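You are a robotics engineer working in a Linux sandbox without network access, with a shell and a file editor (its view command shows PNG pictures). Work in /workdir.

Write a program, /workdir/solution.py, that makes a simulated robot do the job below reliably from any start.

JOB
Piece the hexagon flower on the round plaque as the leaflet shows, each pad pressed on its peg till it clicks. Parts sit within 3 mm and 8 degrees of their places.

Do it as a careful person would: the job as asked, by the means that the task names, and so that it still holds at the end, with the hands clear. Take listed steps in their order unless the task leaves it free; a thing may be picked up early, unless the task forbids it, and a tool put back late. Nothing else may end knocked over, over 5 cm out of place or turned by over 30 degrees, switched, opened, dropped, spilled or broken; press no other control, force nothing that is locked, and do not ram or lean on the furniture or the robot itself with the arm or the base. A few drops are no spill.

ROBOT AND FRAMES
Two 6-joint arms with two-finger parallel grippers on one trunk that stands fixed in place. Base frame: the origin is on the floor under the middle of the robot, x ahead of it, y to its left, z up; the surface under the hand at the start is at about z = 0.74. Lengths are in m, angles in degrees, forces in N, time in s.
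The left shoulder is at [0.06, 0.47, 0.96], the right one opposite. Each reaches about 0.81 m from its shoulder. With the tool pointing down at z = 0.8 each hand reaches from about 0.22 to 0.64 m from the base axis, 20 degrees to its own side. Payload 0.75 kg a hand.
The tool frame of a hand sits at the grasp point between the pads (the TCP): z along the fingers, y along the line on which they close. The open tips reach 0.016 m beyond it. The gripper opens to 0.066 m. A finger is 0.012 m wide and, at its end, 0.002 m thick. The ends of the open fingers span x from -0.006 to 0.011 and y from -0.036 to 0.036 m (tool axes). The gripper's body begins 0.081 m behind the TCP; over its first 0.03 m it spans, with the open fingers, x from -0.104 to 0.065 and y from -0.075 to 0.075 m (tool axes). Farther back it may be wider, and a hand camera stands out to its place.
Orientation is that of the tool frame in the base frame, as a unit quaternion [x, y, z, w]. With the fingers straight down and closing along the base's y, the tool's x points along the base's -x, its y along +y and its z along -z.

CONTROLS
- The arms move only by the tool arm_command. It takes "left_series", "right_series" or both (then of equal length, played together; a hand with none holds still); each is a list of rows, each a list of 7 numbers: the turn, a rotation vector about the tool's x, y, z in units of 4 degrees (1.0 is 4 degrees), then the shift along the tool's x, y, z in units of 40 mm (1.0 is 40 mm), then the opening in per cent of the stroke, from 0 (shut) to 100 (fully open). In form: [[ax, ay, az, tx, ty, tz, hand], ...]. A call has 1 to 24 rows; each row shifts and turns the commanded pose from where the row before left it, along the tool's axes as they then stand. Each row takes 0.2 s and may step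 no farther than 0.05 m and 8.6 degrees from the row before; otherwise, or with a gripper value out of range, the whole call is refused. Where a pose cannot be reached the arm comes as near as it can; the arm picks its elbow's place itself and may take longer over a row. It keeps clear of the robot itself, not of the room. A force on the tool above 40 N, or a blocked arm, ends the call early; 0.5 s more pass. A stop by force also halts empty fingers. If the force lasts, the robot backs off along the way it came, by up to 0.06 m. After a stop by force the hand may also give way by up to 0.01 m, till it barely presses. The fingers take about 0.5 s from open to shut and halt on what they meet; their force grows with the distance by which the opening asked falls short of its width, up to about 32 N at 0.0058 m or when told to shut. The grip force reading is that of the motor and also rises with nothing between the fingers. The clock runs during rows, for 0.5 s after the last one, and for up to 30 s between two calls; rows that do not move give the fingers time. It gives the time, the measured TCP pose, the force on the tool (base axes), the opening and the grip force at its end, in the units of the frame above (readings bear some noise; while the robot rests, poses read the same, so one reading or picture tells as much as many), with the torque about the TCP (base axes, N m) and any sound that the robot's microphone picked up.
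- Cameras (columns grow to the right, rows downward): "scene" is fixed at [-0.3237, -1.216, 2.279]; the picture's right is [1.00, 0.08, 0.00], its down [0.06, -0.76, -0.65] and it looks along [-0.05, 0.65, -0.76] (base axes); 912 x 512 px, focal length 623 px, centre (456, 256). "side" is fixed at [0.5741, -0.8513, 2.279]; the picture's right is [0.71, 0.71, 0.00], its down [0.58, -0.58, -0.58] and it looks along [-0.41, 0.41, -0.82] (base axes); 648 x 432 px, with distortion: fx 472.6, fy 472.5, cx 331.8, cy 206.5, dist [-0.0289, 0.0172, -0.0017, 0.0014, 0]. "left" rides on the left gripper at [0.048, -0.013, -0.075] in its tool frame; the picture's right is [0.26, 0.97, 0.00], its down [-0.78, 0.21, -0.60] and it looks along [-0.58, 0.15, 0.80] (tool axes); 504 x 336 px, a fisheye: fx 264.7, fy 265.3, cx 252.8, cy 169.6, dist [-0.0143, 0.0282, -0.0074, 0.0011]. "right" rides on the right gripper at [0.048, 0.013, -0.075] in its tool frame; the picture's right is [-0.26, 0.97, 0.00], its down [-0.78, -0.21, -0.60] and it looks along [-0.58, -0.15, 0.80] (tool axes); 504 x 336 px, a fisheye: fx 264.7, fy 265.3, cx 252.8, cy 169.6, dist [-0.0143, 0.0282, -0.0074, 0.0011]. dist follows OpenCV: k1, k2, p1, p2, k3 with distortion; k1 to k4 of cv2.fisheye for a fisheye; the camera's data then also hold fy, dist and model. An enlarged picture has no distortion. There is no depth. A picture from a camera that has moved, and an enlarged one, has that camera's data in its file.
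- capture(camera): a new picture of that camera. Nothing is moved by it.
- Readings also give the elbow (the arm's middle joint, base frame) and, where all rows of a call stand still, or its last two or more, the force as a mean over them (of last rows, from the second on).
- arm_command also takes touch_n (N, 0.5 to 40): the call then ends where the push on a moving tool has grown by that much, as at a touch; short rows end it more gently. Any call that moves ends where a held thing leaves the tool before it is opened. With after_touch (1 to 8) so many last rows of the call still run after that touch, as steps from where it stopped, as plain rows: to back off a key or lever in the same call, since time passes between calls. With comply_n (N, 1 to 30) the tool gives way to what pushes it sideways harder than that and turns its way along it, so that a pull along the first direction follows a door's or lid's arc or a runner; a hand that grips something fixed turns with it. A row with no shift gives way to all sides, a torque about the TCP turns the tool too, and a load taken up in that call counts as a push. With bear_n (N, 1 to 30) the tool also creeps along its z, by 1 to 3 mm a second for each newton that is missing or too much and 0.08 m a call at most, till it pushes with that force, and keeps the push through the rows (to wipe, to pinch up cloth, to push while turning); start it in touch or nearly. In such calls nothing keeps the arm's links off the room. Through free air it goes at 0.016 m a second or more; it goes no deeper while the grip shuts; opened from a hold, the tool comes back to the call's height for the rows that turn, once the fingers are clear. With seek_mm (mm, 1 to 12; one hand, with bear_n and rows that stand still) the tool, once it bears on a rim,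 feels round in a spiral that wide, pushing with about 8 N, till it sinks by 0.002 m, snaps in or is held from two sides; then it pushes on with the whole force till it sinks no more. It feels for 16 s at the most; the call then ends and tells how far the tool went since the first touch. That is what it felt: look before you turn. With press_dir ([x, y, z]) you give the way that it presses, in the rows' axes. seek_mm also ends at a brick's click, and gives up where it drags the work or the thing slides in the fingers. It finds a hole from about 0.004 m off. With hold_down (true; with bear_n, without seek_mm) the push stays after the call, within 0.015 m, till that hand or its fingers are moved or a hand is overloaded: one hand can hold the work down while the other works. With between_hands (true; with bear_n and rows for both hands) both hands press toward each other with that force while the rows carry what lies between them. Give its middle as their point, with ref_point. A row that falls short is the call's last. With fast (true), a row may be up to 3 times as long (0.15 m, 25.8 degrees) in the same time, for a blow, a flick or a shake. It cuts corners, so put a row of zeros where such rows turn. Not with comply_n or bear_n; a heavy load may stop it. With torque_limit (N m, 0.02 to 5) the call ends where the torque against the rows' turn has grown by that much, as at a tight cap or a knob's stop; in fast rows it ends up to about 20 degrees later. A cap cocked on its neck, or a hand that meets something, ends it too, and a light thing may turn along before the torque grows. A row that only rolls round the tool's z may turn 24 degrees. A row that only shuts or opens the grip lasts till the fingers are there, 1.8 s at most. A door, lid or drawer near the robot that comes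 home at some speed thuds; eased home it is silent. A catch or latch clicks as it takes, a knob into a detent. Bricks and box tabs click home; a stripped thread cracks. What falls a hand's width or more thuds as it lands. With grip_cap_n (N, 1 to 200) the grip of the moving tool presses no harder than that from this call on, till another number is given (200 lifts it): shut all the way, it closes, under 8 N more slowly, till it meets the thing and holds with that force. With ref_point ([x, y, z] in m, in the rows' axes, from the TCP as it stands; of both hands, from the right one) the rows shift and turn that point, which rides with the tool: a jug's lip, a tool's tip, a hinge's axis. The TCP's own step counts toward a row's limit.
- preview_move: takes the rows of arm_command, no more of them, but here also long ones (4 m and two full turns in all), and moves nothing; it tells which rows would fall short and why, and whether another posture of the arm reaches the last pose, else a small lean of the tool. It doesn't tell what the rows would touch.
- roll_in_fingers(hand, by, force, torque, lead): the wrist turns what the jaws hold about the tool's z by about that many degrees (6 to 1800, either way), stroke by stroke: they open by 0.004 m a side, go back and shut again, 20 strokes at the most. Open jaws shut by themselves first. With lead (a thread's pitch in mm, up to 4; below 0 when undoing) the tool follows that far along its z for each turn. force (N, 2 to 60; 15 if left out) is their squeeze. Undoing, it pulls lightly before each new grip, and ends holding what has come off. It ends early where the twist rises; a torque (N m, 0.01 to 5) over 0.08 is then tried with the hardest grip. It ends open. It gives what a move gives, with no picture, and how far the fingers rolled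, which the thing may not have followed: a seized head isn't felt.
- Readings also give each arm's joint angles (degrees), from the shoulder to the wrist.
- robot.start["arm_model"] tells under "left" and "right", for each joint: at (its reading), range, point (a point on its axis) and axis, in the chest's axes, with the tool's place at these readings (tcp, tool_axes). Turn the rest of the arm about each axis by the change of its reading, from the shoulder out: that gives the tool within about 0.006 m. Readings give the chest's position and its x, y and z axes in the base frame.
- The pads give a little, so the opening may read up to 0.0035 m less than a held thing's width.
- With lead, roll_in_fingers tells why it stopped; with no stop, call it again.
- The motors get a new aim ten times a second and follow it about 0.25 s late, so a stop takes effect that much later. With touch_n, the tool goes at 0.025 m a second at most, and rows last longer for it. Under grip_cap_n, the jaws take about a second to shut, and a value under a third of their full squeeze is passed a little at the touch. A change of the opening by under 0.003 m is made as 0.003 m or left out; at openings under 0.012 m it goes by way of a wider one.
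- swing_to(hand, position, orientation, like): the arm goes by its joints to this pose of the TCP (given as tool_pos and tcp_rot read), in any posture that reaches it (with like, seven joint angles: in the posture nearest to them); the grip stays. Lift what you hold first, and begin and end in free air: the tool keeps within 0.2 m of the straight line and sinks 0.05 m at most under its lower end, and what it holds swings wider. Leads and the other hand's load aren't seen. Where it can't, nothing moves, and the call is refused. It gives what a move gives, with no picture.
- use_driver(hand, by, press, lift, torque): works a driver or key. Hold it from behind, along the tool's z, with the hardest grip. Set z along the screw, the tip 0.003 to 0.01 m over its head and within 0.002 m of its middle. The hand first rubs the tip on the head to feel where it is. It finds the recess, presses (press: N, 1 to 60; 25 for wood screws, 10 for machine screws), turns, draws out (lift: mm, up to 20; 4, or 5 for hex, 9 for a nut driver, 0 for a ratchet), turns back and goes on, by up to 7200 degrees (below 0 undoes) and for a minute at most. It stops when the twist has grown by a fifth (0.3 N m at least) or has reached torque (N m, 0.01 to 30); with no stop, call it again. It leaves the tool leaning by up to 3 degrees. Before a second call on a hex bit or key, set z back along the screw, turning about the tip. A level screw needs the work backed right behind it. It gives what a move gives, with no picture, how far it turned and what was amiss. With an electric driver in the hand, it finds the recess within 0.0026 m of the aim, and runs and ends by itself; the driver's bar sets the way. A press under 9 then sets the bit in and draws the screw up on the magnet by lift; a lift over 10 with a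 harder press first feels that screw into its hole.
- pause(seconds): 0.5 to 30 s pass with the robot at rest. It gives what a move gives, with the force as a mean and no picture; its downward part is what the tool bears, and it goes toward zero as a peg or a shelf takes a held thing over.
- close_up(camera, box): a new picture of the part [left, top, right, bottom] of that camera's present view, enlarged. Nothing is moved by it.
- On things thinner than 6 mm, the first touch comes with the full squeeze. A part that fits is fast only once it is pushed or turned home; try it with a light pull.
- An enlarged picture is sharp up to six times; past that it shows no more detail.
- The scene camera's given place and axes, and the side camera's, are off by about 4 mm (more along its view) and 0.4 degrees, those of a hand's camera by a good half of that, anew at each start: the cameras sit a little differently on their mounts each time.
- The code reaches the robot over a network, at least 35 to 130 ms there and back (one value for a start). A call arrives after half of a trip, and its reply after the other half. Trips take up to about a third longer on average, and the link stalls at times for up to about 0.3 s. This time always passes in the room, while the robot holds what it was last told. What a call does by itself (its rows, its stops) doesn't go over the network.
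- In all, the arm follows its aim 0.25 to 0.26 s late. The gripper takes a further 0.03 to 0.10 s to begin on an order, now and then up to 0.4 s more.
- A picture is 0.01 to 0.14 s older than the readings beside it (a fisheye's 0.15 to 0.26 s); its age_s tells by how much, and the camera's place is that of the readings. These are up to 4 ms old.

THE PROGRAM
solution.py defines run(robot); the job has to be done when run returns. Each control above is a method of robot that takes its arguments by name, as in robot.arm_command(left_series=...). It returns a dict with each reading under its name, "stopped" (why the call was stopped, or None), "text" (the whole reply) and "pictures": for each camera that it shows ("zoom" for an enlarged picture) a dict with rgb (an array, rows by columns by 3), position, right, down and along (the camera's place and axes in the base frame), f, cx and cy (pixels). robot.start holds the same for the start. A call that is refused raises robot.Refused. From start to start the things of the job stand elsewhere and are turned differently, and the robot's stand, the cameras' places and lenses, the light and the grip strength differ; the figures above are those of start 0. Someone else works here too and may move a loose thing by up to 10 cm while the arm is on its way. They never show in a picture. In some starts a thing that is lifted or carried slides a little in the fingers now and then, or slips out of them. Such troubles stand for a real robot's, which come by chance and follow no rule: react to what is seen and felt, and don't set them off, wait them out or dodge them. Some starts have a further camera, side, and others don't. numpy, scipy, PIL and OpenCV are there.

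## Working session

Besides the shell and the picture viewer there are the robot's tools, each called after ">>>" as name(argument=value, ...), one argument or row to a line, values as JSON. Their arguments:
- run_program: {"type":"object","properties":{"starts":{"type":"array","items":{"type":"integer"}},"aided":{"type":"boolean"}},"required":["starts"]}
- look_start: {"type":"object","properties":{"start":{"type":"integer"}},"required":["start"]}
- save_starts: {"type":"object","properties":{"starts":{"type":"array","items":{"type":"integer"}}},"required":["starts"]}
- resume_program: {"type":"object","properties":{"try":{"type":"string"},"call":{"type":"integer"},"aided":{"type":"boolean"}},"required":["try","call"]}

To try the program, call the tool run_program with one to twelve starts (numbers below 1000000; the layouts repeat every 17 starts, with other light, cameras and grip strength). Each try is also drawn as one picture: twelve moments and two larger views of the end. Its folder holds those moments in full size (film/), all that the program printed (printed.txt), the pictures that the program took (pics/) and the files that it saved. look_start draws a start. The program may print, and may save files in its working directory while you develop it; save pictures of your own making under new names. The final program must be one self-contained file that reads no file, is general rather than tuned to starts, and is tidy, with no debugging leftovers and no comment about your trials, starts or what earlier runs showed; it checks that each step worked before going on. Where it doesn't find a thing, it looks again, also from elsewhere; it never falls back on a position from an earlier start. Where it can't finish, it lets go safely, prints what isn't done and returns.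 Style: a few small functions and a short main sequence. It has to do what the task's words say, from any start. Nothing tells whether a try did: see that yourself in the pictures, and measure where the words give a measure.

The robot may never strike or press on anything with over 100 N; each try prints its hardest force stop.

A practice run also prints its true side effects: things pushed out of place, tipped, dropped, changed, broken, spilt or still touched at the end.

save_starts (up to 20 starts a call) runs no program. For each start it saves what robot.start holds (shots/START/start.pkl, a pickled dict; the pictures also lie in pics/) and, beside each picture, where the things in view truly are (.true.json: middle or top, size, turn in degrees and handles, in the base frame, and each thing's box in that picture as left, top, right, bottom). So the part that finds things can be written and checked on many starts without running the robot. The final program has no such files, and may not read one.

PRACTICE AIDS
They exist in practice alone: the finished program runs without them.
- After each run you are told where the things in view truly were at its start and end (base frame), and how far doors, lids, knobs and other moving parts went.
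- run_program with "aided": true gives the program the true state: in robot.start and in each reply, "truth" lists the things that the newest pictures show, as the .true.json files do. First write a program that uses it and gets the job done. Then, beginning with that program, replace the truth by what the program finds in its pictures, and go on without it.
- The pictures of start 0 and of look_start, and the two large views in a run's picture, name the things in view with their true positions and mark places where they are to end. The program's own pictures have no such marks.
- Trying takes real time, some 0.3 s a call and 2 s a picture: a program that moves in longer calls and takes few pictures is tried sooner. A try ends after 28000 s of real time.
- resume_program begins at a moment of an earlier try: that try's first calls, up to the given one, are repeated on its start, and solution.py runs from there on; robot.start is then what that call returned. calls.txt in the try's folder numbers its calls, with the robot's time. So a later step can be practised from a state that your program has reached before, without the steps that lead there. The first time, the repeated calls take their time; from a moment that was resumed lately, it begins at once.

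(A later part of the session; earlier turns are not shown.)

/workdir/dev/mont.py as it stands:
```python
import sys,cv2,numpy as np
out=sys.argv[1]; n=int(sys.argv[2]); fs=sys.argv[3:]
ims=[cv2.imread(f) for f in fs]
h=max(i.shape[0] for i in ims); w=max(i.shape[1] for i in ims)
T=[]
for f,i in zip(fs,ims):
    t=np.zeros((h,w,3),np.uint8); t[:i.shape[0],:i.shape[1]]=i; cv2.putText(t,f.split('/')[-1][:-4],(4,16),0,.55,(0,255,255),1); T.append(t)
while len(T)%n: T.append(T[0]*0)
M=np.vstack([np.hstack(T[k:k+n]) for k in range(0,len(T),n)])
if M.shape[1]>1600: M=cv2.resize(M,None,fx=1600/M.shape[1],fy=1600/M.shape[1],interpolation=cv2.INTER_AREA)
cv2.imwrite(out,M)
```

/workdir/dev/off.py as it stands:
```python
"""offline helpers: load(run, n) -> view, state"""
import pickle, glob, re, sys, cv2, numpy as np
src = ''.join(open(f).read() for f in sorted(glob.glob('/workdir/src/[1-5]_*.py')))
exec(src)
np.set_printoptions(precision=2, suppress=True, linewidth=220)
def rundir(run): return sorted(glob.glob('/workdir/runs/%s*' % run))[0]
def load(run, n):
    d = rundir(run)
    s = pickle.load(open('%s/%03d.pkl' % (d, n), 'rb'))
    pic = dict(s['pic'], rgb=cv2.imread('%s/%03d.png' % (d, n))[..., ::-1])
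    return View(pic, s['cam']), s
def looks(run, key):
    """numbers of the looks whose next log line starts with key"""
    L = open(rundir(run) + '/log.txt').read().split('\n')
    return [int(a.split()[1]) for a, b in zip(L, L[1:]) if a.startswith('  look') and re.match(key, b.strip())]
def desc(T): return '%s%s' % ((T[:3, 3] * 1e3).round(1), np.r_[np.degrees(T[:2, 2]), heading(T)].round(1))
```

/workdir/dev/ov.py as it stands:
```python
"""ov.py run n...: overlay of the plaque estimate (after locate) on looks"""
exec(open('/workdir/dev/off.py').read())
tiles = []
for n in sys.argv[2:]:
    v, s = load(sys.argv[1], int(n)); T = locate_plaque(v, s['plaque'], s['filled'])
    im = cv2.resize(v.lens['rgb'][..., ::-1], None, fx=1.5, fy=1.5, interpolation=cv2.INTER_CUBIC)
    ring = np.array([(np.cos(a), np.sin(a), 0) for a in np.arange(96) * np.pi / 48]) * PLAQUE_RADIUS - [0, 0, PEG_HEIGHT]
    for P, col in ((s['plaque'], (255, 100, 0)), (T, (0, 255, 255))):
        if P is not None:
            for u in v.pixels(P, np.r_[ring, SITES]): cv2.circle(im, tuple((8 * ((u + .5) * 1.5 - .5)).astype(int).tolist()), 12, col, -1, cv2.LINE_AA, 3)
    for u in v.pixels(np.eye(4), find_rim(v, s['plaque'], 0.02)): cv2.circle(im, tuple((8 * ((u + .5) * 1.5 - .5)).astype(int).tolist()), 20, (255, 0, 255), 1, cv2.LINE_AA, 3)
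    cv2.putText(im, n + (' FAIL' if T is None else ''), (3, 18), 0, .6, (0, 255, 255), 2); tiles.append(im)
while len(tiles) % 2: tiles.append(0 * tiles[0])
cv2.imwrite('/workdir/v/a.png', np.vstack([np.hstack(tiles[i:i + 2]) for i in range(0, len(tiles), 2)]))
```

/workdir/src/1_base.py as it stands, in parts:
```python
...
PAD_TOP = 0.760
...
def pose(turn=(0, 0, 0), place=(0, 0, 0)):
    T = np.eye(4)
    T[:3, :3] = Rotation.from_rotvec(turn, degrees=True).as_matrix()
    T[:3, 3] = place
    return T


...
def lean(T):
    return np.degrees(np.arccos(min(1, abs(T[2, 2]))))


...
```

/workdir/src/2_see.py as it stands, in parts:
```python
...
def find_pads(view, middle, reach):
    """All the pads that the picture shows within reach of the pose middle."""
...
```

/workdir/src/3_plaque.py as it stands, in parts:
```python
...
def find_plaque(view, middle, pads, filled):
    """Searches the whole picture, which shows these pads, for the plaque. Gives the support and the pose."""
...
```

View /workdir/v/a.png

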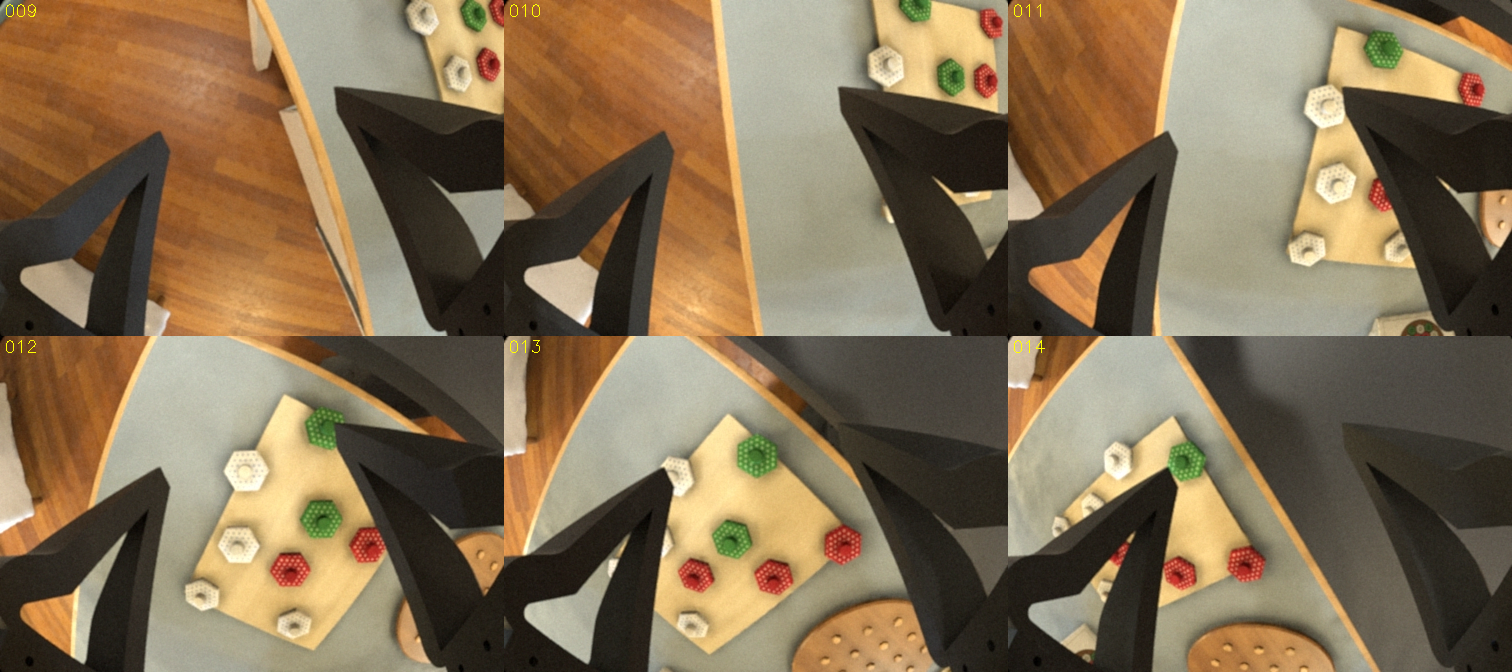

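```bash
cd /workdir; cat > dev/surv.py <<'EOF'
"""surv.py run first last: what find_pads / find_plaque give on survey looks"""
exec(open('/workdir/dev/off.py').read())
import time
def middle_of(s):
    at = s['at']; side = 1 if s['cam'] is not None and s.get('side', 0) else 0
    out = -at[:3, 0] * [1, 1, 0]; out /= norm(out)
    return pose(place=(*(at[:2, 3] + 0.1 * out[:2]), PAD_TOP))
if __name__ == '__main__':
    run = sys.argv[1]
    for n in range(int(sys.argv[2]), int(sys.argv[3]) + 1):
        v, s = load(run, n); m = middle_of(s); t = time.time()
        pads = find_pads(v, m, 0.28)
        t1 = time.time()
        if len(pads) > 2:
            up = np.median([p.pose[:3, 2] for p in pads], axis=0); pivot = s['at'][:3, 3]
            fix = pose(np.degrees(np.cross(up / norm(up), [0, 0, 1])), pivot) @ pose(place=-pivot)
            v.camera = fix @ v.camera; pads = [p._replace(pose=fix @ p.pose) for p in pads]
        sup, T = find_plaque(v, m, pads, s['filled'])
        print(n, 'plaque', sup, T is not None and desc(T), 't %.1f %.1f' % (t1 - t, time.time() - t1))
        for p in pads:
            if p.score < 24: print('     ', p.colour, '%.0f' % p.score, desc(p.pose), 'lean %.0f' % lean(p.pose))
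EOF
(python3 dev/surv.py 011_start13 1 14 > /tmp/a.txt &  python3 dev/surv.py 011_start4 1 14 > /tmp/b.txt; wait); cat /tmp/a.txt; echo; cat /tmp/b.txt
```

```text
1 plaque 10.5 [471.6 318.3 755.4][11.8 -1.7 12.8] t 20.1 6.1
      green 17 [323.  398.7 761.1][1.5 3.5 3.9] lean 4
      white 18 [567.3 436.6 762.2][ -2.9 -14.7  52.6] lean 15
2 plaque 0 [596.4 743.6 771.6][-13.    1.5   0.1] t 6.4 4.7
      red 20 [399.9 402.2 764.2][ 1.1 -1.4  3.7] lean 2
      white 14 [569.  433.1 761.3][  1.9  -0.4 -74.2] lean 2
3 plaque 0 False t 10.6 0.5
      white 23 [568.6 436.9 759.8][ -0.2  -0.1 -73.7] lean 0
4 plaque 0 [473.5  34.  770.4][-0.2 -2.   0. ] t 35.1 5.1
      white 18 [664.2 254.2 751.1][ -0.3   0.  -67.6] lean 0
5 plaque 20.5 [485.1  25.4 759. ][-0.5  0.9 31.3] t 10.3 5.9
      white 17 [665.  257.1 752.7][ -0.1  -1.1 -67. ] lean 1
      red 14 [470.8 410.9 764. ][0.6 2.2 3.1] lean 2
6 plaque 39.0 [484.2  23.9 762.8][-1.1  1.7 31.9] t 4.1 5.4
      red 21 [466.3 330.2 775.6][10.6 -8.4 69.3] lean 14
7 plaque 0 [ 114.6  273.3 1078.3][-0.   0.1  0. ] t 9.9 0.5
      green 21 [406.  261.2 759.2][-0.1 -0.3  3.9] lean 0
      green 22 [322.6 328.7 760.9][0.  0.8 3.6] lean 1
8 plaque 0 False t 6.4 0.7
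9 plaque 0 False t 16.1 0.4
      white 15 [ 418.9 -357.6  754.5][-0.5  0.1 33.2] lean 0
      white 23 [ 321.3 -339.3  759. ][  1.1   0.3 -50. ] lean 1
      green 24 [ 426.  -255.3  759.2][ 0.5 -0.1 -2.4] lean 0
      green 23 [ 348.2 -248.4  755.6][-15.3  -8.3  52. ] lean 18
10 plaque 0 False t 11.8 0.6
11 plaque 0 False t 6.6 0.6
      green 17 [ 343.  -254.5  760.2][ 1.3  0.  -2.1] lean 1
12 plaque 27.0 [501.7   3.8 765.8][-0.5 -2.5 26.4] t 6.8 5.2
13 plaque 19.5 [499.2  -1.6 761.2][-0.7 -0.7 26.6] t 9.3 3.9
      white 22 [ 401.  -371.8  763.2][-0.1  0.8 33.4] lean 1
      white 21 [ 304.3 -352.1  762.3][ -0.1  -0.6 -50.1] lean 1
      red 24 [ 412.2 -193.2  760.2][-0.   1.3 -2.7] lean 1
14 plaque 0 False t 3.8 0.5
      green 19 [ 408.  -273.   760.3][ 0.3  0.7 -2.6] lean 1

1 plaque 0 False t 19.9 0.6
2 plaque 0 [622.9 738.1 780.6][-8.9  3.8  0.2] t 4.3 3.4
3 plaque 0 False t 6.6 0.4
      red 21 [485.9 323.  764.5][ 0.1  0.5 -7.5] lean 0
4 plaque 0 [414.7  37.7 767. ][ 3.   1.5 -0. ] t 9.8 4.4
5 plaque 39.0 [416.1  32.  767.3][ 0.6 -0.2 22. ] t 37.3 6.0
      white 16 [420.4 332.8 766.4][ 0.  -0.  -7.7] lean 0
      red 21 [430.5 406.4 765.9][-0.2 -0.1 -7.6] lean 0
6 plaque 64.0 [422.2  28.5 766.5][ 0.1 -0.1 22.3] t 11.4 6.0
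      red 18 [ 305.4 -170.6  759.6][-1.1  0.5 34.5] lean 1
      white 22 [425.7 330.5 767. ][ 0.1 -0.9 -7.6] lean 1
      green 24 [349.8 340.7 766.2][-0.1  0.1 -7.6] lean 0
7 plaque 30.5 [425.5  22.7 766.5][-1.8  1.4 23.1] t 10.5 5.8
      green 22 [422.6 227.8 765.3][ -1.    0.  -78.9] lean 1
      green 22 [361.3 342.1 754.7][  4.9 -15.   57.6] lean 16
      white 18 [428.6 324.4 767.7][-0.3  0.8 -8. ] lean 1
8 plaque 0 [ 546.9 -691.4  762. ][0. 0. 0.] t 21.0 3.7
      white 22 [ 511.9 -376.4  757.2][ -2.1   3.9 -28.2] lean 4
9 plaque 0 [ 589.  -673.7  765.2][-1.8 -0.7 -0. ] t 16.4 4.8
      white 23 [ 327.8 -360.9  754.5][  0.5   0.3 -29.5] lean 1
      white 19 [ 408.3 -323.8  751.2][-1.  -1.4  0.1] lean 2
      green 15 [ 318.4 -285.5  786.9][  2.6  12.8 -10.1] lean 13
10 plaque 0 False t 7.4 0.6
      white 20 [ 329.7 -360.7  754.5][ -0.6  -1.2 -29.8] lean 1
      white 22 [ 505.4 -359.4  755.5][  0.2   0.1 -28.6] lean 0
      red 23 [ 315.9 -173.4  755.6][ 0.2 -0.1 36.9] lean 0
11 plaque 0 False t 10.8 0.5
      white 22 [ 505.9 -358.3  754. ][  0.    0.5 -28.8] lean 1
      green 23 [ 311.5 -258.6  755.9][ -1.2  -0.3 -73.1] lean 1
12 plaque 18.0 [422.5  33.5 758.5][ 1.  -2.6 27.4] t 8.3 4.9
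      white 24 [ 330.8 -352.8  755.8][ -0.2  -1.4 -29.5] lean 1
      white 19 [ 410.8 -318.2  755.5][ 0.3 -0.2  0.6] lean 0
      red 22 [ 562.4 -256.1  753.3][ 0.2  0.5 59. ] lean 1
      white 22 [ 546.8 -170.2  753.7][ -0.6  -1.3 -20.7] lean 1
13 plaque 28.5 [422.3  35.3 755.3][-0.1 -0.9 25.4] t 4.1 3.7
      white 19 [ 332.5 -352.9  753.9][ -0.2   0.  -29.3] lean 0
      white 22 [ 413.  -317.8  753.9][-0.3 -0.8  0.8] lean 1
14 plaque 22.5 [421.4  41.1 758. ][-1.7 -1.  26.6] t 4.8 3.8
      green 18 [ 383.2 -226.8  789.6][12.9 -2.1 60.4] lean 13
```

```bash
cd /workdir; python3 dev/mont.py v/a.png 3 runs/011_start13/{004,005,006,007,012,013}.png; python3 dev/mont.py v/b.png 3 runs/011_start4/{002,003,004,005,011,012}.png; python3 - <<'EOF'
import json,glob
for s in (4,13):
    for f in glob.glob(f'/workdir/shots/{s}/pics/*scene.true.json'):
        d=json.load(open(f)); 
        d = d if isinstance(d,list) else d.get('things',d)
        print(s,[ (t.get('name'),t.get('top') or t.get('middle')) for t in d])
EOF
```

```text
4 [('round plaque', None), ('hexagon pad', None), ('hexagon pad', None), ('hexagon pad', None), ('hexagon pad', None), ('hexagon pad', None), ('hexagon pad', None), ('hexagon pad', None), ('hexagon pad', None), ('hexagon pad', None), ('hexagon pad', None), ('hexagon pad', None), ('hexagon pad', None), ('hexagon pad', None), ('hexagon pad', None), ('hexagon pad', None)]
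13 [('round plaque', None), ('hexagon pad', None), ('hexagon pad', None), ('hexagon pad', None), ('hexagon pad', None), ('hexagon pad', None), ('hexagon pad', None), ('hexagon pad', None), ('hexagon pad', None), ('hexagon pad', None), ('hexagon pad', None), ('hexagon pad', None), ('hexagon pad', None), ('hexagon pad', None), ('hexagon pad', None), ('hexagon pad', None)]
```

View /workdir/v/a.png

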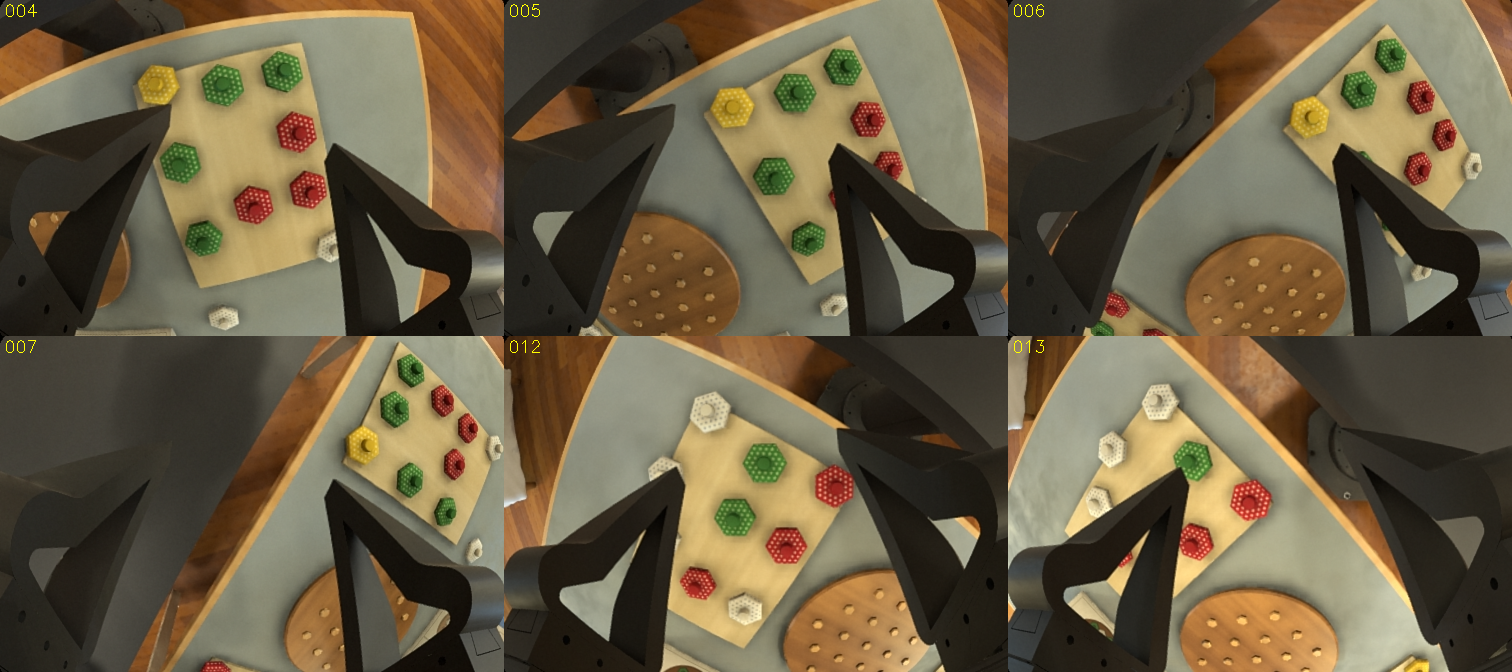

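View /workdir/v/b.png

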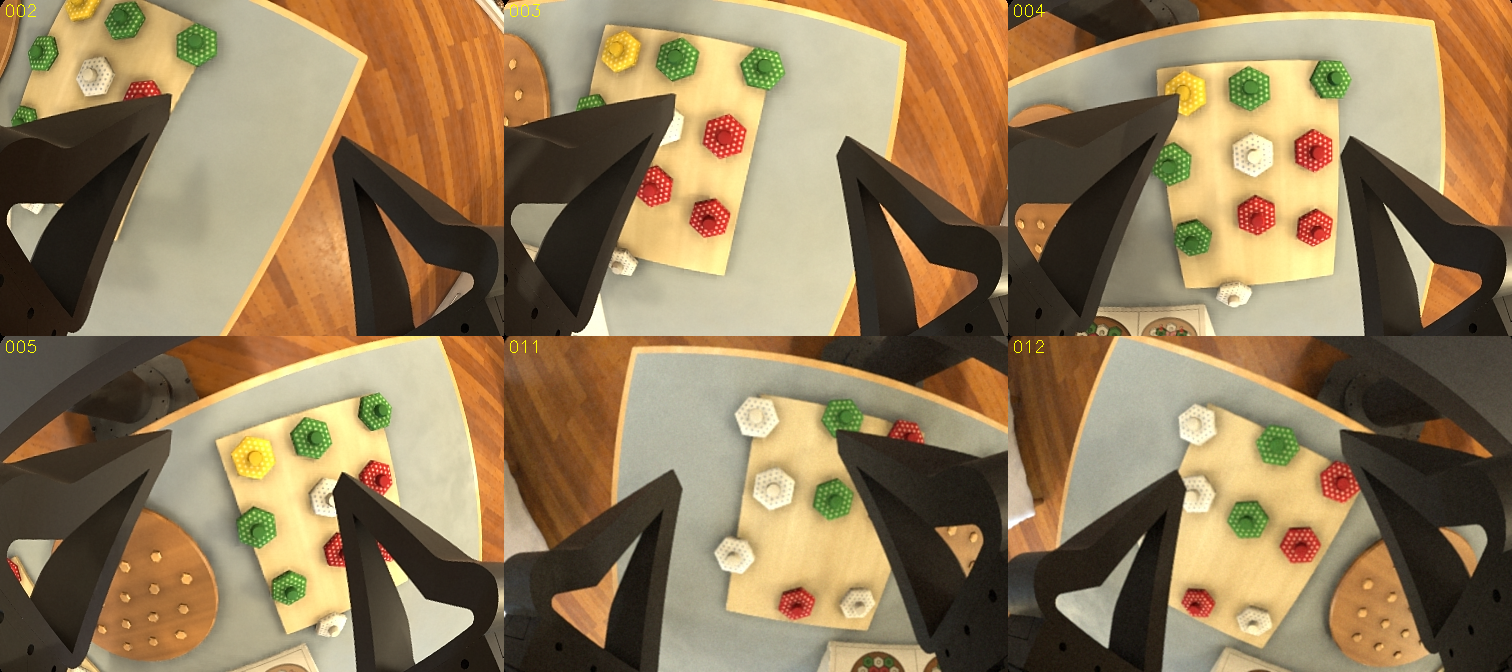

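```bash
cd /workdir; sed -n 255,283p runs/011_start11/log.txt | cut -c1-200; echo ...; sed -n 336,376p runs/011_start11/log.txt | cut -c1-200; echo; sed -n 155,163p runs/011_start4/log.txt | cut -c1-200; sed -n 178,193p runs/011_start4/log.txt | grep red; sed -n 352,358p runs/011_start16/log.txt | cut -c1-200;  sed -n 388,396p runs/011_start16/log.txt | grep white
```

```text
    held 14 [ 3.5  0.2 18.6][ -0.2   0.9 150.6] change [-0.4  0.4 -0.6][ 0.6  0.7 -0.6]
      settle n=1 [1.6 0.3 0.8] 0.5 deg 
  look 059 left t=508 real=740 q [41. 44. 72. -2. 66. 54.] skew [1.1 1.1 1.1]
    plaque [464.8  53.1 760.4][ 0.  0. 10.] moved [0.  0.5 0.4] support 100 
    held 18 [ 3.4  0.2 18.8][  0.8   0.1 150.3] change [ 0.2  0.  -0.2][-1.3 -0.2  0.2]
      settle n=1 [-0.6  0.5 -0.9] 1.2 deg 
      lower True 1.1,13.1 0.9,9.6 0.8,4.9 0.4,1.6
      before 8 N: off [ 0.3 -0.3  1.6] F [0.3, -0.5, 4.1]
      before 15 N: off [ 0.1 -0.1  0.9] F [-4.2, 4.0, 11.7]
      !! 516.3 ['heard: snap'] F [3.9, -2.5, 17.6]
    PRESS True off [ 0.   0.4 -0.1]
  look 060 left t=522 real=760 q [41. 41. 69. -1. 72. 53.] skew [1.  1.  1.1]
    plaque [464.9  53.1 759.8][ 0.  -0.  10.2] moved [ 0.1  0.  -0.6] support 149 
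    SEATED 9 [ 0.1 -0.  -0.3][-0.2 -0.3  0. ]
PLAN right white [ 430.5 -327.3  759.6][-2.   0.   1.7] tilt 10 cost 1.4 site 8 
  look 061 right t=532 real=769 q [20. 26. 96.  0. 68. 21.] skew [-3.5 -0.6 -2.7]
    pad 35 [ 426.1 -327.9  759.2][-0.  -0.   4.7] moved [-4.4 -0.6 -0.4]
      settle n=1 [-1.5  0.7 -1.5] 0.3 deg 
  look 062 right t=535 real=772 q [ 21.  30. 100.   0.  60.  19.] skew [-2.8  1.4 -2.6]
    pad 31 [ 426.7 -326.2  759.3][ 0.  -0.   4.9] moved [0.6 1.7 0.1]
      settle n=1 [0.7 0.3 1.1] 0.7 deg 
      lower True 0.8,14.9 1.2,11.6 1.2,7.6 2.1,3.6 1.9,1.1
      settle n=3 [-0.5 -0.9 -1.4] 0.5 deg 
  look 063 right t=550 real=786 q [ 50.  47.  56.  10.  74. 128.] skew [-2.6  1.1 -2.6]
    plaque [456.9  55.7 760.4][-0.  -0.  11.6] moved [0. 0. 0.] support 18 UNSEEN
  look 064 right t=554 real=794 q [ 50.  44.  53.   9.  81. 129.] skew [-2.6  1.1 -2.6]
    plaque [456.9  55.7 760.4][-0.  -0.  11.6] moved [0. 0. 0.] support 10 UNSEEN
RECOVER Mishap('the plaque is not where it was') pic 64 width 0.0155
  look 065 right t=562 real=803 q [ 45.  23. 103.  -2.  64.   7.] skew [-2.6  1.1 -2.6]
...
  look 085 right t=704 real=984 q [ 51.  47.  59.   6.  69. 132.] skew [ 2.3  2.6 -2.5]
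    plaque [459.4  53.6 758.3][-0.  -0.  10.4] moved [ 0.2 -0.9 -0.7] support 133 
    SEATED 8 [-0.   0.  -0.2][-1.1 -0.7  0.4]
PLAN right white [ 329.8 -347.2  759.2][-0.6  0.8 27.5] tilt 15 cost 2.7 site 10 
      !! 708.8 ['right hand out of reach, approached as far as the arm can: row 10 (row 10: joint 6 at its end (1 is at the shoulder); short by 0.01 m and 6.0 degrees)'] F [8.5, 9.1, -4.0]
      !! 709.5 ['right hand out of reach, approached as far as the arm can: row 1 (row 1: joint 6 at its end (1 is at the shoulder); short by 0.009 m and 6.0 degrees)'] F [7.4, 6.1, -3.8]
  look 086 right t=710 real=992 q [ 44.  31.  88.  10.  60. 175.] skew [ 2.3  2.6 -2.5]
RECOVER Mishap('a white pad is not where it was') pic 86 width 0.0366
      !! 713.6 ['right hand out of reach, approached as far as the arm can: row 1 (row 1: joint 6 at its end (1 is at the shoulder); short by 0.008 m and 7.0 degrees)'] F [6.7, 6.5, -3.6]
  look 087 right t=714 real=996 q [ 43.  30.  88.  10.  60. 175.] skew [ 2.3  2.6 -2.5]
      !! 716.2 ['right hand out of reach, approached as far as the arm can: row 1 (row 1: joint 6 at its end (1 is at the shoulder); short by 0.02 m and 2.0 degrees)'] F [9.6, 9.1, -2.7]
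  look 088 right t=717 real=999 q [ 43.  28.  91.  10.  59. 175.] skew [ 2.3  2.6 -2.5]
  look 089 right t=720 real=1003 q [ 29.  36.  83.  17.  64. 144.] skew [ 2.3  2.6 -2.5]
  look 090 right t=723 real=1007 q [ 20.  58.  48.  20.  83. 123.] skew [ 2.3  2.6 -2.5]
      !! 725.6 ['right hand out of reach, approached as far as the arm can: row 1 (row 1: joint 2 at its end (1 is at the shoulder); short by 0.008 m and 1.0 degrees)'] F [-20.5, -6.5, 2.8]
  look 091 right t=726 real=1012 q [ 18.  70.  27.  20.  94. 121.] skew [ 2.3  2.6 -2.5]
      !! 729.5 ['right hand out of reach, approached as far as the arm can: row 1 (row 1: joint 2 at its end (1 is at the shoulder); short by 0.035 m and 5.0 degrees)'] F [-8.0, -2.4, 1.4]
  look 092 right t=730 real=1019 q [ 18.  70.  27.  20.  94. 121.] skew [ 1.6  3.7 -3.1]
      !! 734.5 ['right hand out of reach, approached as far as the arm can: row 5 (row 5: joint 2 at its end (1 is at the shoulder); short by 0.017 m and 3.0 degrees)'] F [-11.9, -8.7, 1.2]
  look 093 left t=737 real=1025 q [  9.   1. 119.  -1.  86.   2.] skew [ 2.  -0.7  1.6]
  look 094 left t=741 real=1030 q [ 1. 25. 84. -1. 97.  2.] skew [ 2.  -0.7  1.6]
  look 095 left t=745 real=1036 q [17. 25. 84. -1. 96.  2.] skew [2.1 0.7 1.6]
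  look 096 left t=749 real=1041 q [33. 25. 84. -1. 97.  2.] skew [ 1.6 -0.1  1.4]
  look 097 left t=755 real=1048 q [49. 25. 84. -2. 97.  2.] skew [ 1.9 -0.2  1.5]
  look 098 left t=761 real=1055 q [65. 25. 84. -2. 96.  2.] skew [ 1.6 -0.   1.4]
SURVEY plaque [467.2  57.6 759.7][-0.1 -0.5 10.4] 9 pads 
     green 26 [ 497.9 -328.7  757.3][ 0.9  0.5 66.8] 
     green 28 [ 422.  -252.1  756.3][-0.8 -1.1  4.2] 
     green 29 [489.8 260.  759. ][-0.1 -0.3  1.6] 
     green 34 [336.8 405.2 760.1][-1.7 -0.5  1.3] 
     green 34 [412.5 258.1 759.7][-0.3 -0.8  1.5] 
     green 34 [333.8 330.1 760.8][0.1 1.1 1.5] 
     white 18 [ 332.7 -346.2  754.3][-1.1 -0.5 28. ] 
     white 22 [ 594.9 -315.8  755.3][  0.    0.  -40.7] 
     white 28 [ 540.2 -171.5  754.8][ 0.6  0.3 62.5]
PLAN right white [ 332.7 -346.2  754.3][-1.1 -0.5 28. ] tilt 15 cost 3.5 site 10 
      !! 776.9 ['stopped in row 14 (right hand): the force on the tool passed its limit at 48 N (the readings are from after the stop); the commanded pose is now the measured one'] F [-13.1, -9.1, 0.9
RECOVER Mishap('the right arm was stopped on its way') pic 98 width 0.0366
PLAN right white [ 332.7 -346.2  754.3][-1.1 -0.5 28. ] tilt 15 cost 3.2 site 10 
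  look 099 right t=783 real=1085 q [ 40.   3. 135. -29.  42. 113.] skew [ 1.6  3.7 -3.1]
    pad 21 [ 337.3 -343.1  762.9][ 0.  -0.  29.7] moved [4.6 3.2 8.6]

  look 038 left t=312 real=485 q [ 51.  43.  66.   2.  75. -78.] skew [-2.4 -0.6 -1.5]
    plaque [425.2  37.5 763.1][ 0.   0.  23.8] moved [ 0.2  0.2 -0.4] support 145 
    SEATED 2 [-0.2  0.1  0.4][-0.2  0.4  0.1]
PLAN right red [ 409.9 -170.1  754.6][0.7 1.  0.3] tilt 8 cost 0.9 site 3 
  look 039 right t=324 real=500 q [ 43.  24. 100.  -8.  49.  20.] skew [-3.9  2.4 -1.8]
    pad 34 [ 410.  -164.5  760.3][-0.  -0.   3.8] moved [0.1 5.6 5.7]
      settle n=3 [ 0.5  0.6 -0.1] 0.2 deg 
  look 040 right t=329 real=505 q [ 43.  30. 100.  -8.  41.  17.] skew [-3.1  3.  -1.9]
RECOVER Mishap('a red pad is not where it was') pic 40 width 0.036
     red 21 [ 561.3 -251.7  754.3][ 0.   0.4 59.5] 
     red 25 [ 465.8 -166.5  755.9][ 0.7 -0.  -5.3] 
     red 31 [ 319.9 -162.   757. ][-0.4 -0.1 38.2] 
PLAN right red [ 561.3 -251.7  754.3][ 0.   0.4 59.5] tilt 8 cost 0.7 site 3 
    PRESS True off [ 0.1  0.2 -0.4]
  look 097 right t=845 real=1154 q [45. 48. 57. -3. 64.  4.] skew [-1.9 -0.8 -0.8]
    plaque [455.6  30.  759.8][ 0.  -0.  28.3] moved [ 0.3  0.5 -0.6] support 139 
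    SEATED 10 [ 0.2  0.1 -0.3][-0.2 -0.3 -0.4]
PLAN right white [ 421.7 -326.3  761.7][ 0.   2.9 -4.8] tilt 31 cost 6.7 site 9 
  look 098 right t=853 real=1164 q [   3.   25.  103.   30.   66. -125.] skew [-1.8 -0.7 -0.8]
RECOVER Mishap('a white pad is not where it was') pic 98 width 0.0364
     white 34 [ 421.7 -326.8  758.6][-1. -0. -5.]
PLAN right white [ 421.7 -326.8  758.6][-1. -0. -5.] tilt 31 cost 7.9 site 9 
```

```bash
cd /workdir; export OMP_NUM_THREADS=1 OPENBLAS_NUM_THREADS=1; python3 dev/ov.py 011_start11 63 64 84 85; python3 dev/mont.py v/b.png 3 runs/011_start16/098.png runs/011_start16/113.png runs/011_start16/127.png; grep -n -A8 "look 12[67]" runs/011_start16/log.txt | cut -c1-160 | head -30; grep -c UNSEEN runs/011*/log.txt
```

```text
387:  look 126 right t=1014 real=1395 q [ 73.  17.  87.  -2. 102.   2.] skew [-2.5 -0.3 -1.2]
388-SURVEY plaque [452.5  24.6 759.5][ 0.2 -0.1 26. ] 7 pads 
389-     green 29 [500.7 221.9 760.3][-0.3 -0.4 76.3] 
390-     green 30 [426.4 224.  758.5][-0.1 -0.9  5.9] 
391-     green 32 [ 428.  -253.2  760.8][-0.   1.1 -5.2] 
392-     green 34 [342.1 405.5 758.9][ 1.9  0.5 -4.2] 
393-     green 35 [ 350.4 -247.8  758.1][-1.2  1.3 -5. ] 
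394-     green 35 [344.  334.7 758.5][ 1.1  0.2 -4.1] 
395-     white 34 [ 421.7 -326.8  758.6][-1. -0. -5.]
--
397:  look 127 right t=1038 real=1437 q [  -0.   18.  115.   38.   56. -123.] skew [-2.3 -1.1 -1.1]
398-    pad 27 [ 414.9 -325.4  758.3][ 0.   0.  -1.8] moved [-6.8  1.4 -0.2]
399-      settle n=1 [1.2 1.6 1.5] 0.5 deg 
400-  look 128 right t=1042 real=1440 q [   6.   26.  113.   39.   52. -121.] skew [-0.1 -1.  -2.4]
401-    pad 25 [ 416.6 -325.4  759.2][ 0.   0.  -1.9] moved [ 1.7 -0.   0.9]
402-      settle n=1 [0.8 0.1 1.3] 0.6 deg 
403-      lower True 0.6,14.1 2.3,12.8 0.7,8.6 0.4,5.5 0.3,2.3
404-      settle n=3 [ 0.7 -0.1 -1.2] 0.5 deg 
405-  look 129 right t=1057 real=1457 q [ 63.  44.  66. -14.  43.  32.] skew [ 0.1 -1.4 -2.5]
runs/011_start1/log.txt:0
runs/011_start10/log.txt:0
runs/011_start11/log.txt:3
runs/011_start13/log.txt:0
runs/011_start16/log.txt:0
runs/011_start4/log.txt:1
```

View /workdir/v/a.png

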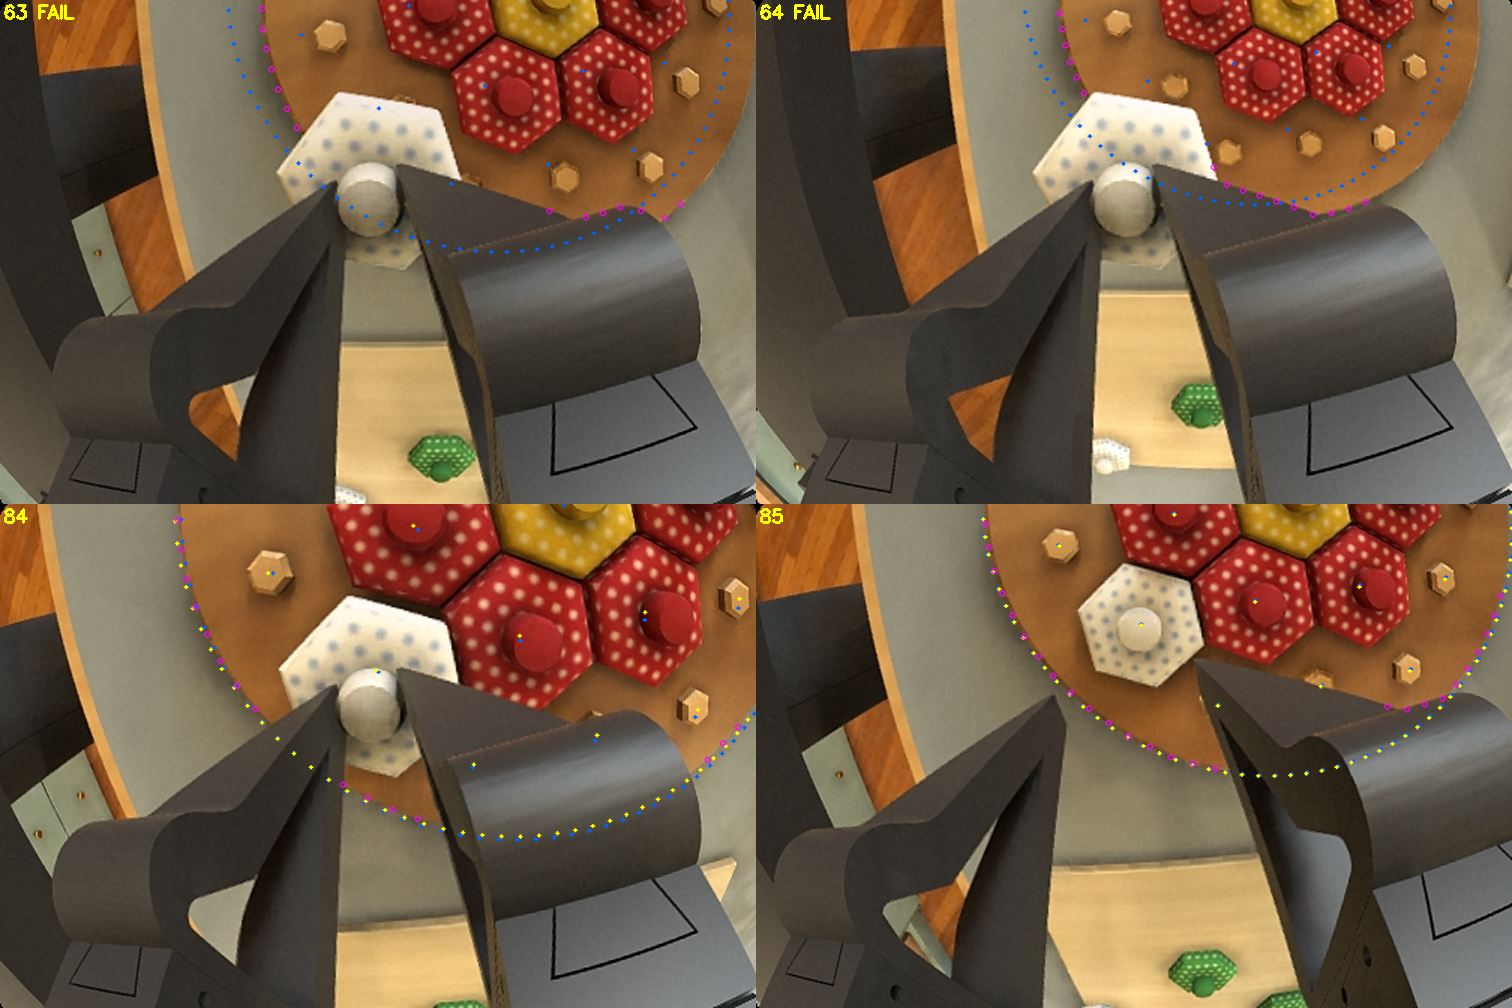

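View /workdir/v/b.png

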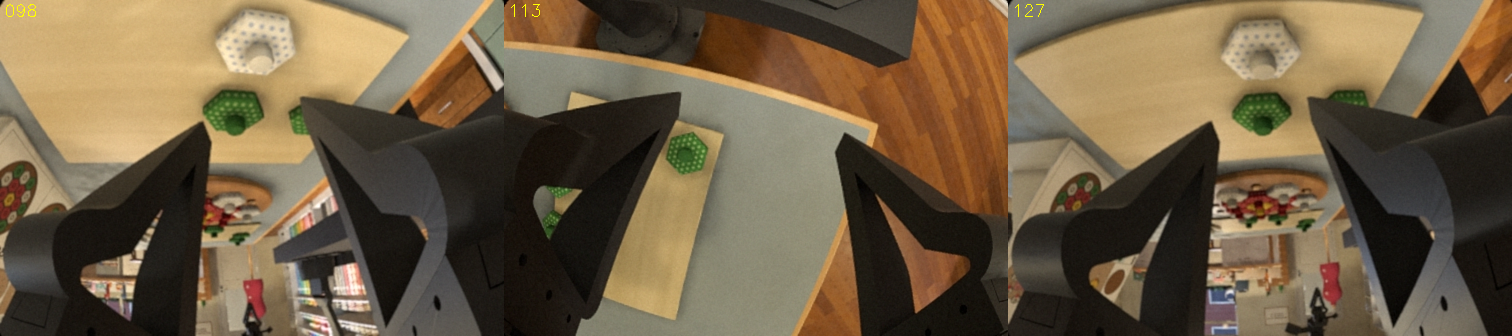

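```bash
cd /workdir; for s in 1 4 10 11 16; do echo "== $s"; grep -B9 "PRESS False" runs/011_start$s/log.txt | grep -E "lower|settle|before|PRESS|look" | awk '/look/{l=$0;buf="";next}{buf=buf"\n"$0}/PRESS/{print substr(l,1,90) buf; buf=""}' | cut -c1-170; done
```

```text
== 1
  look 051 left t=436 real=645 q [48. 38. 83.  1. 62.  0.] skew [ 0.2 -1.9  0. ]
      settle n=2 [ 0.2  0.4 -1.4] 0.3 deg 
      lower False 1.1,12.6 1.1,7.9 1.2,4.8 0.5,4.7 0.8,4.4 1.4,4.0
    PRESS False off [ 1.1 -0.8  4. ]
  look 063 right t=553 real=781 q [64. 54. 54. -1. 55. -8.] skew [-3.7 -3.3 -1.9]
      settle n=2 [-0.1  0.  -0.8] 0.9 deg 
      lower False 0.8,12.2 1.4,6.0 2.0,6.8 1.8,5.5 1.8,5.4 1.9,5.2 1.3,4.6
    PRESS False off [0.7 1.1 4.6]
== 4
  look 018 left t=134 real=241 q [51. 51. 57. -4. 67. 14.] skew [ 0.2 -2.7 -1.6]
      settle n=2 [-0.3 -0.3  0.7] 0.6 deg 
      lower False 0.5,12.6 1.1,8.7 1.4,7.1 2.4,5.9 2.4,6.0 2.2,6.0
    PRESS False off [ 1.8 -1.2  6. ]
  look 020 left t=152 real=270 q [51. 52. 57. -4. 68. 14.] skew [ 0.4 -2.8 -1.6]
      settle n=2 [-0.6  0.5 -0. ] 0.9 deg 
      lower False 2.2,11.7 2.0,9.7 0.6,5.6 0.5,4.8 0.5,4.5 0.5,4.3
    PRESS False off [ 0.3 -0.4  4.3]
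  look 058 right t=443 real=657 q [54. 51. 59. -6. 60. 27.] skew [-1.8  3.9 -1.2]
      settle n=2 [-0.5 -0.1 -1.6] 0.3 deg 
      lower False 2.0,10.9 1.6,5.3 0.4,4.3 0.6,4.1 0.6,3.9
    PRESS False off [0.3 0.5 3.9]
  look 075 left t=599 real=847 q [41. 52. 56.  0. 74. 18.] skew [ 0.6 -2.3 -1.2]
      settle n=1 [-0.3 -0.6  0.9] 1.1 deg 
      lower False 1.6,10.7 0.3,9.0 0.6,5.5 1.4,4.1 1.2,3.8 0.7,3.6 0.7,3.4
    PRESS False off [ 0.4 -0.5  3.4]
  look 093 right t=764 real=1056 q [ 52.  48.  64. -14.  54.  35.] skew [-2.1  3.5 -1.3]
      settle n=3 [-0.3 -0.6 -2.4] 0.9 deg 
      lower False 2.2,12.8 0.2,8.9 0.4,5.5 0.5,4.5 0.6,4.3 1.5,3.8
    PRESS False off [0.5 1.4 3.8]
  look 095 right t=783 real=1084 q [ 52.  51.  59. -13.  60.  38.] skew [-1.8  3.5 -1.4]
      settle n=3 [-0.3 -0.6 -9.7] 1.1 deg 
      lower False 1.4,6.6 1.7,6.5 1.8,6.5
    PRESS False off [0.4 1.8 6.5]
== 10
  look 064 right t=492 real=712 q [51. 54. 53. -2. 56. -9.] skew [-3.9  0.4 -0.8]
      settle n=3 [ 0.7  0.8 -0.9] 0.3 deg 
      lower False 0.8,12.2 0.7,6.5 0.9,5.9 0.6,4.5 1.3,4.0 1.0,3.9 1.1,3.7
    PRESS False off [0.4 1.  3.7]
  look 071 right t=565 real=802 q [49. 54. 55. -8. 47.  9.] skew [-4.   1.4 -0.7]
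      settle n=3 [-0.9  0.4 -1.8] 0.4 deg 
      lower False 2.4,11.8 1.1,5.6 1.5,5.5 1.5,5.4 1.4,5.3
    PRESS False off [0.6 1.3 5.3]
  look 088 right t=736 real=996 q [ 52.  50.  61.   4.  61. 129.] skew [3.4 1.6 0.3]
      settle n=3 [-0.5 -1.2 -2.6] 1.1 deg 
      lower False 0.6,11.8 1.5,9.2 2.3,8.8 2.1,8.6 1.9,8.2
    PRESS False off [1.2 1.4 8.2]
  look 105 right t=910 real=1215 q [60. 59. 45. -6. 55.  4.] skew [-3.2  1.1  2.3]
      settle n=1 [-0.5  0.4  0.7] 0.8 deg 
      lower False 0.9,13.6 0.7,12.8 1.1,10.3 1.6,5.9 0.5,4.9 0.6,4.8 1.5,4.5
    PRESS False off [0.4 1.4 4.5]
  look 117 left t=1041 real=1411 q [ 53.  46.  67.   4.  64. -55.] skew [ 0.9  1.3 -1.1]
      settle n=1 [-0.   0.2  0.2] 0.8 deg 
      lower False 2.6,9.9 1.6,6.3 1.0,5.8 1.5,5.4 1.5,5.0
    PRESS False off [ 0.5 -1.4  5. ]
  look 124 left t=1109 real=1509 q [44. 40. 78.  1. 58. 72.] skew [-1.9 -0.  -1. ]
      settle n=1 [-0.3  0.8 -2. ] 1.2 deg 
      lower False 1.6,9.8 0.9,5.9 1.6,5.9 1.2,5.5 1.1,5.3
    PRESS False off [ 1.1 -0.3  5.3]
== 11
  look 038 right t=306 real=469 q [ 55.  52.  59.   2.  47. -13.] skew [-3.3 -1.  -2.7]
      settle n=1 [-0.6 -0.4  1.7] 0.6 deg 
      lower False 1.7,14.9 1.2,9.1 0.5,7.0 0.9,5.7 0.9,5.5 0.8,5.4 1.3,4.9
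    PRESS False off [0.4 1.2 4.9]
  look 040 right t=326 real=503 q [ 55.  51.  61.   3.  45. -14.] skew [-3.3 -1.1 -2.7]
      settle n=3 [ 0.2  0.  -2.1] 0.9 deg 
      lower False 0.6,12.2 0.9,9.0 1.2,6.2 1.1,5.5 1.0,5.5 1.0,5.3
    PRESS False off [0.6 0.8 5.3]
  look 042 right t=346 real=536 q [ 55.  51.  62.   5.  45. -17.] skew [-3.2 -1.2 -2.7]
      settle n=1 [-0.2  0.   0.3] 0.6 deg 
      lower False 1.1,15.3 1.4,9.5 0.6,6.2 1.8,6.0 1.9,5.7 1.4,5.4
    PRESS False off [1.1 0.9 5.4]
== 16
  look 094 right t=809 real=1100 q [46. 56. 51. -5. 63.  5.] skew [-1.8 -0.8 -0.9]
      settle n=3 [  0.7   0.8 -11.1] 0.5 deg 
      lower False 0.4,4.9 0.9,5.2 1.0,5.1
    PRESS False off [0.9 0.5 5.1]
```

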